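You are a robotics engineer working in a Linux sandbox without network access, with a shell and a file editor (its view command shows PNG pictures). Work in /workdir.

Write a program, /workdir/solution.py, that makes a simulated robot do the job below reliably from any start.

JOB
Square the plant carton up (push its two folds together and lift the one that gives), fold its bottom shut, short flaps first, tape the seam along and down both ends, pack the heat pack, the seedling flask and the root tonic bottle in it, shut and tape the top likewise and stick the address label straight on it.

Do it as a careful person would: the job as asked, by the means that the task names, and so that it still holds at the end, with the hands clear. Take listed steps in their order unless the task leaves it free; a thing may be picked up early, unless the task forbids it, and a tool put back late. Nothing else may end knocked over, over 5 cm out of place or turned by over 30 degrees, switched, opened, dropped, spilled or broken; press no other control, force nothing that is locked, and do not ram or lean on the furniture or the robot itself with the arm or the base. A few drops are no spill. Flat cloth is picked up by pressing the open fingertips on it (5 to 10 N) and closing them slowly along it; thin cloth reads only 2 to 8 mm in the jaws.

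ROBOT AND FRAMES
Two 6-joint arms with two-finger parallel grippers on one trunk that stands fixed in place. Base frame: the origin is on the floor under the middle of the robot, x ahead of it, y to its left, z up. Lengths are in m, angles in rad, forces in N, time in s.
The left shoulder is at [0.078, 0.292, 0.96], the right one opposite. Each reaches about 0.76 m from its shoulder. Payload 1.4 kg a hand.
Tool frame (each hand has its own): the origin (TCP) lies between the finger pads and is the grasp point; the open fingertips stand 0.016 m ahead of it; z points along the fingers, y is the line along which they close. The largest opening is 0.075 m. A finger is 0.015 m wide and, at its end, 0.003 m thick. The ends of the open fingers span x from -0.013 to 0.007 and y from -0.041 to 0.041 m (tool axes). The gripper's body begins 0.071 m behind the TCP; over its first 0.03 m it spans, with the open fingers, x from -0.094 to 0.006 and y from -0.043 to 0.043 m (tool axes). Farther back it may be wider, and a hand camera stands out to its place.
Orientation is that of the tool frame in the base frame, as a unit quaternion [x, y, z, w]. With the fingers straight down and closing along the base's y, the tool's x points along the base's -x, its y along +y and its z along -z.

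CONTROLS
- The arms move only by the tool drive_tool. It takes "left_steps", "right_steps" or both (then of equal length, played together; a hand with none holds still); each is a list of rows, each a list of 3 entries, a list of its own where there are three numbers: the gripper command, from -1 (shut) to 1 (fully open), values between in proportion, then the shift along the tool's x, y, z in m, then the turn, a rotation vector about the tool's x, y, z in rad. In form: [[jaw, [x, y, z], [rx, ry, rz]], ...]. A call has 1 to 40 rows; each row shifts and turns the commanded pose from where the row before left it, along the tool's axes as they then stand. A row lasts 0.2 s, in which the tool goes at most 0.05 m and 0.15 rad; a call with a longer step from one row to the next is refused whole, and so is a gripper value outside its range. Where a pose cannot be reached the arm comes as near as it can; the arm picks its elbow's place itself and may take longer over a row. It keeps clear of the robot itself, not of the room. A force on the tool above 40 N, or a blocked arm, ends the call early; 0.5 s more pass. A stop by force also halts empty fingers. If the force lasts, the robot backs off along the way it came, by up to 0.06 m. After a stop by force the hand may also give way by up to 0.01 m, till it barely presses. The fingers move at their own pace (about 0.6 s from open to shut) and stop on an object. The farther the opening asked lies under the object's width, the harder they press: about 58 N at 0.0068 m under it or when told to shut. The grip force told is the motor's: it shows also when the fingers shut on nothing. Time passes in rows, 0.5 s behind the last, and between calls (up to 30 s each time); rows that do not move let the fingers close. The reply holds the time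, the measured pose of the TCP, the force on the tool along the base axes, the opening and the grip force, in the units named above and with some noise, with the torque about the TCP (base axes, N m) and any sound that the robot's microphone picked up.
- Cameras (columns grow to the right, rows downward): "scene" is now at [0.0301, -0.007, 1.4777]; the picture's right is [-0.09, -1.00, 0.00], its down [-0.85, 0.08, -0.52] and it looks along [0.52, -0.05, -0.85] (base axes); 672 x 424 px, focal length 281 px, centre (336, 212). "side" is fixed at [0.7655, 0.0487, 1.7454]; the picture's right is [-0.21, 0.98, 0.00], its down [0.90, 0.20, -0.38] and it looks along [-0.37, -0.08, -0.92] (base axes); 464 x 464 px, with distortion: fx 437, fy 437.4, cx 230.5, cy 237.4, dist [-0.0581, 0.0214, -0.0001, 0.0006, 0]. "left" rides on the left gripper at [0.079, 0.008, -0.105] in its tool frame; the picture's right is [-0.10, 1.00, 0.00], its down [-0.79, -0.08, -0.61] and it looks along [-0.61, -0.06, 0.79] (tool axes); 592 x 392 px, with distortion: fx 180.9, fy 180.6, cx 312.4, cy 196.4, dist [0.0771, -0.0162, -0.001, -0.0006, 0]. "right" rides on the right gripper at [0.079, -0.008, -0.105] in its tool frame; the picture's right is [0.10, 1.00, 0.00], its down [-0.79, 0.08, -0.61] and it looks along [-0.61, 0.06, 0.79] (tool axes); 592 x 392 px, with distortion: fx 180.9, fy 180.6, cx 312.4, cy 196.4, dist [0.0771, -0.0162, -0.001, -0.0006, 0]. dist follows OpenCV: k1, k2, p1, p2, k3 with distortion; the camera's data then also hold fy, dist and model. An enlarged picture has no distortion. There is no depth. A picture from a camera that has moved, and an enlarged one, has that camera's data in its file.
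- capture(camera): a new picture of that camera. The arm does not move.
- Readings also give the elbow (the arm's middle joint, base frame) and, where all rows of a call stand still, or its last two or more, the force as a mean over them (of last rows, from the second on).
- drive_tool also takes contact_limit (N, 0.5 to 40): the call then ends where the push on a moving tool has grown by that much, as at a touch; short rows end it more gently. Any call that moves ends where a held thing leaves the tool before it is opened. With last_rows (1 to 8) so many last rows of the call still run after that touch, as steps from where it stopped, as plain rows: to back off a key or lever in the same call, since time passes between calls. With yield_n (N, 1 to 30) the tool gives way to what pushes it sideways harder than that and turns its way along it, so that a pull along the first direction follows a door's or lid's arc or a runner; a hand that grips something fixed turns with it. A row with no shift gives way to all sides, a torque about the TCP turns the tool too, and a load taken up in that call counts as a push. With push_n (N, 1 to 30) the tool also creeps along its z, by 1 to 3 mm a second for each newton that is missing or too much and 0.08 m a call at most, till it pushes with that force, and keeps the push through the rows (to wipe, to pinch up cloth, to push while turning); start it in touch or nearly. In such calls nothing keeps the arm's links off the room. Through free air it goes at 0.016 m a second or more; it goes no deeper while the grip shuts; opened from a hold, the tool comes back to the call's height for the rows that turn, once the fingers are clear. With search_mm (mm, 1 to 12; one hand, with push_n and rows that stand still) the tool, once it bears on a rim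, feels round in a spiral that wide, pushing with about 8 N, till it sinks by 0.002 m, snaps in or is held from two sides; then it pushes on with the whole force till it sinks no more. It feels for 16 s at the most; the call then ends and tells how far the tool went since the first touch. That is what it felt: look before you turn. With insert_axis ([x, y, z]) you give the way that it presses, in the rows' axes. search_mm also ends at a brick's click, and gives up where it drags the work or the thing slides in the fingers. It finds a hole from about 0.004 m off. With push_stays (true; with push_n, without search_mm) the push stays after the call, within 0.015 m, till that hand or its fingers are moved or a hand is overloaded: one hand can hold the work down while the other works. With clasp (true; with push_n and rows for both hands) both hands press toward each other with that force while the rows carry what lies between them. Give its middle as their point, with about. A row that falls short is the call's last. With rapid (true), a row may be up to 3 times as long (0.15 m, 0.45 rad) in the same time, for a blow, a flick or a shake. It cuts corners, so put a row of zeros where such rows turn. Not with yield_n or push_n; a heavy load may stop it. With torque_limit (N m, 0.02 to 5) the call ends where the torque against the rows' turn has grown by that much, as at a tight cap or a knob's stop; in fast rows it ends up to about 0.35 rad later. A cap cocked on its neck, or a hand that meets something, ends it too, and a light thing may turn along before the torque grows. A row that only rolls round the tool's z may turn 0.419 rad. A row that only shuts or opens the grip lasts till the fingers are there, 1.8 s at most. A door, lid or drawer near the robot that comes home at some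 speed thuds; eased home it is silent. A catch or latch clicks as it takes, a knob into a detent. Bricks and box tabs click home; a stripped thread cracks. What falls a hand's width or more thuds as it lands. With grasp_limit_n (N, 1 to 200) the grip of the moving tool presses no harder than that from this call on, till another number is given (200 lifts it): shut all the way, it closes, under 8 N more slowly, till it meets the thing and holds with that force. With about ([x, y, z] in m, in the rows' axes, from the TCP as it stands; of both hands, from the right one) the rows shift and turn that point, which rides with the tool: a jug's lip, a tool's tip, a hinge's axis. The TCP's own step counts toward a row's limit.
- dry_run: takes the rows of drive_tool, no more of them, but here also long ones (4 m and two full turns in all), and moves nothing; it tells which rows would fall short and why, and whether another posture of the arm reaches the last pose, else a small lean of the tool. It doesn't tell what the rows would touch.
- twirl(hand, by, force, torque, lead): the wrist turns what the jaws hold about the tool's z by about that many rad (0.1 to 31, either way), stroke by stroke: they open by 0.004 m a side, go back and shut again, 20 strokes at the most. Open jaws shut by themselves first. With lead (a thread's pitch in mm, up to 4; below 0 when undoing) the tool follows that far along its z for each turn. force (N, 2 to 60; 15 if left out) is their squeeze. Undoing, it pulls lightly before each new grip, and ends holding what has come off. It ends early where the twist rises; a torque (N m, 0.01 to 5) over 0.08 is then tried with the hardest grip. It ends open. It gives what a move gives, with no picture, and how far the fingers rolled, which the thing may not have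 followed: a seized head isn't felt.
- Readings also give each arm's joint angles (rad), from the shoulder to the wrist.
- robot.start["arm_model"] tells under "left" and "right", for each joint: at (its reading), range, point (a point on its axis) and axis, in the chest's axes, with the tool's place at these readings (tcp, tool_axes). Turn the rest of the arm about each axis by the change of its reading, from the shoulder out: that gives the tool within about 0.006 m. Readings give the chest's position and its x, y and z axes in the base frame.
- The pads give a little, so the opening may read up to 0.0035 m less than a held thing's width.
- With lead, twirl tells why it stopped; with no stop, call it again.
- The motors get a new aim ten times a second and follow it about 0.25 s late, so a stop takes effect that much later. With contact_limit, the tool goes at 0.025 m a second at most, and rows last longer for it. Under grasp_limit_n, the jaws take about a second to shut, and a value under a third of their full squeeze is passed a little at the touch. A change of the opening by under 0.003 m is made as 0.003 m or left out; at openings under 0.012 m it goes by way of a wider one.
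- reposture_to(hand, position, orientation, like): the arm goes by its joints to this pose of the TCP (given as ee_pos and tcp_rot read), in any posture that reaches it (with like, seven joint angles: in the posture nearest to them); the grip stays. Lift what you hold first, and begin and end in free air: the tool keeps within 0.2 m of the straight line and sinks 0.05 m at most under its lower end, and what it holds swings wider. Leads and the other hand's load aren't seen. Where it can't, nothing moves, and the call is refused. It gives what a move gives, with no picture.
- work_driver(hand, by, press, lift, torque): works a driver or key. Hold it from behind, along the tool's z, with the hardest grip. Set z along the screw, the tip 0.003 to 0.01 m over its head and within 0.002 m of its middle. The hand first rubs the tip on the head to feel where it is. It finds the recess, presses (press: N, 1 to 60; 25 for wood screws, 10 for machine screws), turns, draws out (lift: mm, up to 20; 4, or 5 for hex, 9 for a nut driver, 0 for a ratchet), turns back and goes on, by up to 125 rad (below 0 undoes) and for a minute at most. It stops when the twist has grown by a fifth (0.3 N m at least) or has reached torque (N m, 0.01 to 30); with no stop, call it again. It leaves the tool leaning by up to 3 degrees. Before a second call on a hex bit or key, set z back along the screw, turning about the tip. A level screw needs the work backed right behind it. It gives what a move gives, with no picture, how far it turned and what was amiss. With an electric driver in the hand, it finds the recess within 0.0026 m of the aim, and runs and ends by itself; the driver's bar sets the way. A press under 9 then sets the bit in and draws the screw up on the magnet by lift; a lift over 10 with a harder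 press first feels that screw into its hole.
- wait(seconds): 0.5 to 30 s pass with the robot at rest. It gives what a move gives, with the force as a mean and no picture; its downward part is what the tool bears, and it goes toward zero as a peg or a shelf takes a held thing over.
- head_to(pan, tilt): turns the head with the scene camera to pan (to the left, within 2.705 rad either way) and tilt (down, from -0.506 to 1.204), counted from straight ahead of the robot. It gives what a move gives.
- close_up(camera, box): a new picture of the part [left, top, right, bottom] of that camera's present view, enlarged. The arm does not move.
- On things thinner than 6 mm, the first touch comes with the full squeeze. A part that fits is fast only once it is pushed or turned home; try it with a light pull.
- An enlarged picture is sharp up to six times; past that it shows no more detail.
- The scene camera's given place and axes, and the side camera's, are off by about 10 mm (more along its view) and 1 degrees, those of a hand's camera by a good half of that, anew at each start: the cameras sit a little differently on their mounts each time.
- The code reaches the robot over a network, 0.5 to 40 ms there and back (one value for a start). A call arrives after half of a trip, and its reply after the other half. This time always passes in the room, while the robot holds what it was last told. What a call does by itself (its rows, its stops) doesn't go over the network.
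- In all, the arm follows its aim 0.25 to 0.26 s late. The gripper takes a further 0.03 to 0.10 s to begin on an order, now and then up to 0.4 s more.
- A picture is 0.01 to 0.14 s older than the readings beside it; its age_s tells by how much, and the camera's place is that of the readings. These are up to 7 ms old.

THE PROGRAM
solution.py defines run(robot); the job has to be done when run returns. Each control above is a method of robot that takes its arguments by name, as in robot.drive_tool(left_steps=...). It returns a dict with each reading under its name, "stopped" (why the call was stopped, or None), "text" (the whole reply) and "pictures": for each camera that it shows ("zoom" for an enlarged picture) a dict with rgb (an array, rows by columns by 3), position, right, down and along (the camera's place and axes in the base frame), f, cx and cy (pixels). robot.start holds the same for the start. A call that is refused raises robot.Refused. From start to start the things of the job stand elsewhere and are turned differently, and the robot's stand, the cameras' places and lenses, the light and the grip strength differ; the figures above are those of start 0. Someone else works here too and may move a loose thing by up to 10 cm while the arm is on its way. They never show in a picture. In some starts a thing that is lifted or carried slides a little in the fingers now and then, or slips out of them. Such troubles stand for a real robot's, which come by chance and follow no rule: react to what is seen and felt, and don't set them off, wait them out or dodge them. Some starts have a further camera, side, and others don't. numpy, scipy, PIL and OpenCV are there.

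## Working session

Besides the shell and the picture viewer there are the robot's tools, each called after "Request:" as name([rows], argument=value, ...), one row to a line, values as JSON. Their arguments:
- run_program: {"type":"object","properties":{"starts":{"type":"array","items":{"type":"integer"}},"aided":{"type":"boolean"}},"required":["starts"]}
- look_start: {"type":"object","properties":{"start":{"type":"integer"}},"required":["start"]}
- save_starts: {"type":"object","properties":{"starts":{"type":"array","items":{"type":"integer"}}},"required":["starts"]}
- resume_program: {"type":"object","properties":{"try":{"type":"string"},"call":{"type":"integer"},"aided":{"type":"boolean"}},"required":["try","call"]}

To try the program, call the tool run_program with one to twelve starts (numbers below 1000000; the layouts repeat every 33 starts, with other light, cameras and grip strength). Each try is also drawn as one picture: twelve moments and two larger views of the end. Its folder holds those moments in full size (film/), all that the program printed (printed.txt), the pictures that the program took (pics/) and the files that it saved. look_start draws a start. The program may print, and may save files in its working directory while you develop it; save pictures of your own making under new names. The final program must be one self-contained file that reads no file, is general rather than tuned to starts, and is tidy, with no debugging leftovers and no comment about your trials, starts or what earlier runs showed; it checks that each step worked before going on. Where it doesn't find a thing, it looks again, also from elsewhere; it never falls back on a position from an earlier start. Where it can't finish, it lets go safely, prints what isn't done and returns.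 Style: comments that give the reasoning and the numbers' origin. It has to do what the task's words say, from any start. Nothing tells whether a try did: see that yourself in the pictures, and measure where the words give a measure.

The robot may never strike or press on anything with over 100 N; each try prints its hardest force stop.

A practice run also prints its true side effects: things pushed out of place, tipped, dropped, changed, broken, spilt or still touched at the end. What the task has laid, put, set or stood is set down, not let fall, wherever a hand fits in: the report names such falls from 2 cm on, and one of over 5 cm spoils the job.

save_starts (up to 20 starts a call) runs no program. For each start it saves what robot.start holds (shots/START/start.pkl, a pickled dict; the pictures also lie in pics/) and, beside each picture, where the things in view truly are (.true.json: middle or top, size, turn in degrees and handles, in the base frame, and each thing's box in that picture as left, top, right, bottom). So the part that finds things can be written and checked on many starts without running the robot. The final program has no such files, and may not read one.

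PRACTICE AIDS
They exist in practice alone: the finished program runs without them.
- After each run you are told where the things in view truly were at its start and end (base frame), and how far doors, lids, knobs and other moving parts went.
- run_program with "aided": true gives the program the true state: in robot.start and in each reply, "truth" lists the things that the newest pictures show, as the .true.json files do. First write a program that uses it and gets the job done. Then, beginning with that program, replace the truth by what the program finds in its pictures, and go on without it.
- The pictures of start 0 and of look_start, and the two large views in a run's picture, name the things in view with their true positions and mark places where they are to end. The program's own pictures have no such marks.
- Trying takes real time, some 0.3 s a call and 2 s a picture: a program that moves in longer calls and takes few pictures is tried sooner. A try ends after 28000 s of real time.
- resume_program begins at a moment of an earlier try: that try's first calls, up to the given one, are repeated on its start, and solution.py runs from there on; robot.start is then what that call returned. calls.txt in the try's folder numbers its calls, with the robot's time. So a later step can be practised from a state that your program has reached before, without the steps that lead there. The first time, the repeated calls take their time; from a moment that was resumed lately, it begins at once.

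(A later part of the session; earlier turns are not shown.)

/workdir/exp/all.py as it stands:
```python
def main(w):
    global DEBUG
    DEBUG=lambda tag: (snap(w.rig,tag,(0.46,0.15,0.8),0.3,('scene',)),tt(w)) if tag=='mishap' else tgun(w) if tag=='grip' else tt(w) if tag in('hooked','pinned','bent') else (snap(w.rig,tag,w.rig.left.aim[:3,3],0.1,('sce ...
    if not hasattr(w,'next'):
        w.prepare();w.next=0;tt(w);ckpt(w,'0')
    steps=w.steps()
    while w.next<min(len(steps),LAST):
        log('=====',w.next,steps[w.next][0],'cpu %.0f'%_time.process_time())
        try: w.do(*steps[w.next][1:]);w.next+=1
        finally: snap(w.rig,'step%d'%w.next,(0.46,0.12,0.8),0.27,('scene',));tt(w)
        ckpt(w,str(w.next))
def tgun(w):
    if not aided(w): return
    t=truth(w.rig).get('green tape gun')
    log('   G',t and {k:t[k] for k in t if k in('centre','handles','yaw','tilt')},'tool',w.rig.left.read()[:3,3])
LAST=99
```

Request:
resume_program(try="runs/167_start307", call=321)

```text
start 307: the program ran to its end; ended at 505 s after 22 calls; force stops 0; side effects: none; picture: runs/171_start307/film.png
truly, at the start (base frame, m): heat pack middle [0.618, 0.335, 0.751], turned -30.0 degrees; plant carton inside top [0.417, 0.129, 0.818], turned -89.0 degrees; seedling flask middle [0.364, 0.305, 0.779], turned 88.0 degrees; root tonic bottle middle [0.471, 0.365, 0.781], turned -93.0 degrees; address label middle [0.493, -0.239, 0.815], turned -84.0 degrees; plant carton back bottom flap middle [0.376, -0.022, 0.751], turned to 0.0 degrees (shut 90.0, open 0.0); plant carton left bottom flap middle [0.376, 0.163, 0.748], turned to 0.0 degrees (shut 90.0, open 0.0); plant carton back wall middle [0.47, -0.02, 0.751], turned to 178.0 degrees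 (shut 90.0, open 0.0); plant carton front bottom flap middle [0.373, 0.128, 0.742], turned to 0.0 degrees (shut 90.0, open 0.0); plant carton left wall middle [0.466, 0.165, 0.748], turned to 2.0 degrees (shut 90.0, open 0.0); plant carton back top flap middle [0.564, -0.018, 0.751], turned to 0.0 degrees (shut 90.0, open 0.0); label feeder middle [0.519, -0.236, 0.777], turned -84.0 degrees; plant carton left top flap middle [0.556, 0.167, 0.748], turned to 0.0 degrees (shut 90.0, open 0.0); plant carton front top flap middle [0.561, 0.132, 0.742], turned to 0.0 degrees (shut 90.0, open 0.0); green tape gun middle [0.531, 0.478, 0.769], turned 0.0 degrees
truly, at the end (base frame, m): plant carton middle [0.41, 0.0, 0.871], turned -87.0 degrees; heat pack middle [0.557, 0.495, 0.751], turned 22.0 degrees; plant carton inside top [0.487, 0.004, 0.921], turned -87.0 degrees; seedling flask middle [0.414, 0.492, 0.779], turned 115.0 degrees; root tonic bottle middle [0.336, 0.493, 0.781], turned -66.0 degrees; address label middle [0.493, -0.239, 0.815], turned -84.0 degrees; green tape gun middle [0.233, 0.732, 0.769], turned -18.0 degrees; parts block middle [0.408, -0.72, 0.748], turned -90.0 degrees; level float middle [0.408, -0.763, 0.789], turned -90.0 degrees; pot deck middle [0.518, -0.495, 0.754], turned -2.0 degrees; level tube middle [0.408, -0.812, 0.78], turned -90.0 degrees
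truly, parts that move: plant carton back bottom flap turns from 90 (shut) to 0 (open) degrees: 0 at the start, -12.7 to 0 on the way, -10.3 at the end; plant carton left bottom flap turns from 90 (shut) to 0 (open) degrees: 0 at the start, 0 to 143.6 on the way, 90.6 at the end; plant carton back wall turns from 90 (shut) to 0 (open) degrees: 178 at the start, 87.5 to 178 on the way, 92.6 at the end; plant carton front bottom flap turns from 90 (shut) to 0 (open) degrees: 0 at the start, -4.7 to 0 on the way, -1 at the end; plant carton left wall turns from 90 (shut) to 0 (open) degrees: 2 at the start, 2 to 92.5 on the way, 87.4 at the end; plant carton back top flap turns from 90 (shut) to 0 (open) degrees: 0 at the start, 0 to 4.2 on the way, 4.2 at the end; plant carton left top flap turns from 90 (shut) to 0 (open) degrees: 0 at the start, 0 to 0.1 on the way, 0.1 at the end; plant carton front top flap turns from 90 (shut) to 0 (open) degrees: 0 at the start, -12.6 to 1.7 on the way, 1.2 at the end
```

```bash
cd /workdir && grep -v " see " runs/171_start307/log.txt | cut -c1-150 | head -30; ./md 167 308 4 1 "pinched"
```

```text
===== 4 fold the bottom's short flaps in cpu 1
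[326] carton False [0.4812 0.005  0.871 ] 88.99377075818244 [60762] fill 0.975 off 0.0006
[328] held up 0.03424691041587802 0.033965936960357546
[329] held up 0.03239485649239349 0.03223474225571554
[330] held up 0.01705772307033937 -0.016072173037592008
[330] held up 0.01705772307033937 -0.016072173037592008
[332] short flaps 5.3 2.0
[332] held up 0.0098217787316488 -0.010420557936730246
[332] held up 0.0098217787316488 -0.010420557936730246
[333] pinched l tip [0.4872 0.1081 0.8982] m-a [14. -6. 10.] a4.8 F [ 3.  -2.   2.3] op 0.0178
[333] pinched r tip [ 0.4535 -0.1023  0.8775] m-a [ -7.   1. -10.] a2.1 F [ 4.2  4.5 -2.5] op 0.0180
[338] carton False [0.4887 0.0025 0.871 ] 88.99377075818244 [56297] fill 0.961 off 0.0179
CKPT 5 343
resume try runs/167_start308 call 307
```

Request:
resume_program(try="runs/167_start308", call=307)

```text
start 308: the program ran to its end; ended at 450 s after 26 calls; force stops 0; side effects: none; picture: runs/172_start308/film.png
truly, at the start (base frame, m): heat pack middle [0.628, 0.355, 0.751], turned -3.0 degrees; plant carton inside top [0.476, 0.17, 0.818], turned -90.0 degrees; seedling flask middle [0.397, 0.357, 0.779], turned -26.0 degrees; root tonic bottle middle [0.544, 0.311, 0.781], turned -164.0 degrees; address label middle [0.563, -0.21, 0.815], turned -90.0 degrees; plant carton back bottom flap middle [0.432, 0.02, 0.751], turned to 0.0 degrees (shut 90.0, open 0.0); plant carton left bottom flap middle [0.436, 0.205, 0.748], turned to 0.0 degrees (shut 90.0, open 0.0); plant carton front bottom flap middle [0.432, 0.17, 0.742], turned to 0.0 degrees (shut 90.0, open 0.0); plant carton back wall middle [0.526, 0.02, 0.751], turned to 178.0 degrees (shut 90.0, open 0.0); plant carton left wall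 middle [0.526, 0.205, 0.748], turned to 2.0 degrees (shut 90.0, open 0.0); plant carton back top flap middle [0.62, 0.02, 0.751], turned to 0.0 degrees (shut 90.0, open 0.0); label feeder middle [0.589, -0.21, 0.777], turned -90.0 degrees; plant carton left top flap middle [0.616, 0.205, 0.748], turned to 0.0 degrees (shut 90.0, open 0.0); green tape gun middle [0.557, 0.479, 0.769], turned 2.0 degrees; plant carton front top flap middle [0.62, 0.17, 0.742], turned to 0.0 degrees (shut 90.0, open 0.0)
truly, at the end (base frame, m): plant carton middle [0.409, 0.006, 0.871], turned -89.0 degrees; heat pack middle [0.548, 0.492, 0.751], turned 22.0 degrees; plant carton inside top [0.486, 0.008, 0.921], turned -89.0 degrees; seedling flask middle [0.393, 0.493, 0.779], turned -2.0 degrees; root tonic bottle middle [0.469, 0.431, 0.781], turned -146.0 degrees; address label middle [0.563, -0.21, 0.815], turned -90.0 degrees; green tape gun middle [0.291, 0.733, 0.769], turned -24.0 degrees; parts block middle [0.458, -0.72, 0.748], turned -90.0 degrees; level float middle [0.458, -0.763, 0.789], turned -90.0 degrees; level tube middle [0.458, -0.812, 0.78], turned -90.0 degrees; pot deck middle [0.568, -0.495, 0.754], turned -2.0 degrees
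truly, parts that move: plant carton back bottom flap turns from 90 (shut) to 0 (open) degrees: 0 at the start, -21.1 to 0.5 on the way, -7.9 at the end; plant carton left bottom flap turns from 90 (shut) to 0 (open) degrees: 0 at the start, 0 to 155.4 on the way, 91.1 at the end; plant carton front bottom flap turns from 90 (shut) to 0 (open) degrees: 0 at the start, -0.1 to 0.2 on the way, 0 at the end; plant carton back wall turns from 90 (shut) to 0 (open) degrees: 178 at the start, 45 to 178 on the way, 92.2 at the end; plant carton left wall turns from 90 (shut) to 0 (open) degrees: 2 at the start, 2 to 135 on the way, 87.8 at the end; plant carton back top flap turns from 90 (shut) to 0 (open) degrees: 0 at the start, 0 to 0.5 on the way, 0.5 at the end; plant carton left top flap turns from 90 (shut) to 0 (open) degrees: 0 at the start, 0 to 0 on the way, 0 at the end; plant carton front top flap turns from 90 (shut) to 0 (open) degrees: 0 at the start, -1.1 to 0.2 on the way, -0 at the end
```

```bash
cd /workdir && grep -v " see " runs/172_start308/log.txt | cut -c1-150 | head -30
```

```text
===== 4 fold the bottom's short flaps in cpu 1
[318] carton False [0.4862 0.0025 0.871 ] 90.71090654301827 [66307] fill 0.974 off 0.0006
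[320] held up 0.007177903338136726 0.01020745557275271
[320] held up 0.007177903338136726 0.01020745557275271
[320] held up 0.007177903338136726 0.01020745557275271
[320] held up 0.007177903338136726 0.01020745557275271
[322] short flaps 4.1 3.4
[322] held up 0.00015427916254728835 0.009144738072831227
[322] held up 0.00015427916254728835 0.009144738072831227
[323] pinched l tip [0.473  0.112  0.8882] m-a [3. 2. 0.] a0.8 F [ 0.5 -0.7  0. ] op 0.0187
[323] pinched r tip [ 0.479  -0.1001  0.8973] m-a [6. 6. 9.] a2.5 F [3.7 4.  4.7] op 0.0184
[328] carton False [0.485  0.0075 0.871 ] 90.71090654301827 [60596] fill 0.960 off 0.0068
[332] fallen? bottle [0.4725 0.4406] score 1.63 share 0.61
CKPT 5 333
```

```bash
cd /workdir && ls && wc -l src/*.py
```

```text
__pycache__
dg
ed.py
exp
final
final_v1.py
final_v2.py
final_v3.py
last
layouts.pkl
lg
lv
md
mj
mk
mockparts.py
mockrun
mont
peek.py
pics
rc
runs
shots
solution.py
src
src_old10
src_old11
src_old12
src_old13
src_old14
src_old15
src_old16
src_old17
src_old18
src_old19
src_old20
src_old21
src_old22
src_old23
src_old8
src_old9
start0
tg
tl
tools.py
   135 src/a_kin.py
   282 src/b_rig.py
   213 src/c_see.py
   101 src/d_room.py
   121 src/dev.py
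   176 src/e_cal.py
   165 src/f_carton.py
   171 src/f_things.py
   124 src/g_job.py
   153 src/g_look.py
   235 src/h_hold.py
   114 src/h_i_turn.py
   268 src/h_square.py
   154 src/j_fold.py
   329 src/k_tape.py
   268 src/l_pack.py
   147 src/m_label.py
   155 src/x_job.py
    13 src/z_run.py
  3324 total
```

```bash
cd /workdir && ./final final_v4.py && ./mk exp/all.py && wc -l solution.py && cat dg
```

```text
final_v4.py 3152 lines; longest 150
3327 solution.py
#!/bin/bash
# ./dg RUN : digest of mishaps per start
for d in /workdir/runs/$(printf %03d $1)_start${2:-*}; do
echo -n "$(basename $d | cut -d_ -f2): "
grep -E "=====|MISHAP|Failed|Error|!!" $d/log.txt | grep -v "raise" | awk '/=====/{s=$2;next} {sub(/<run_path>\./,""); gsub(/stopped in /,""); gsub(/  +/," "); x=substr($0,1,70); y=x; gsub(/\[[0-9]+\]|call [0-9]+/,"",y); if(y==last){n++; printf "+"} else {if(s!=ls) printf "\n   S%s ",s; else printf " | "; printf "%s",x}; last=y; ls=s}' | cut -c1-${3:-420}
echo; done
```

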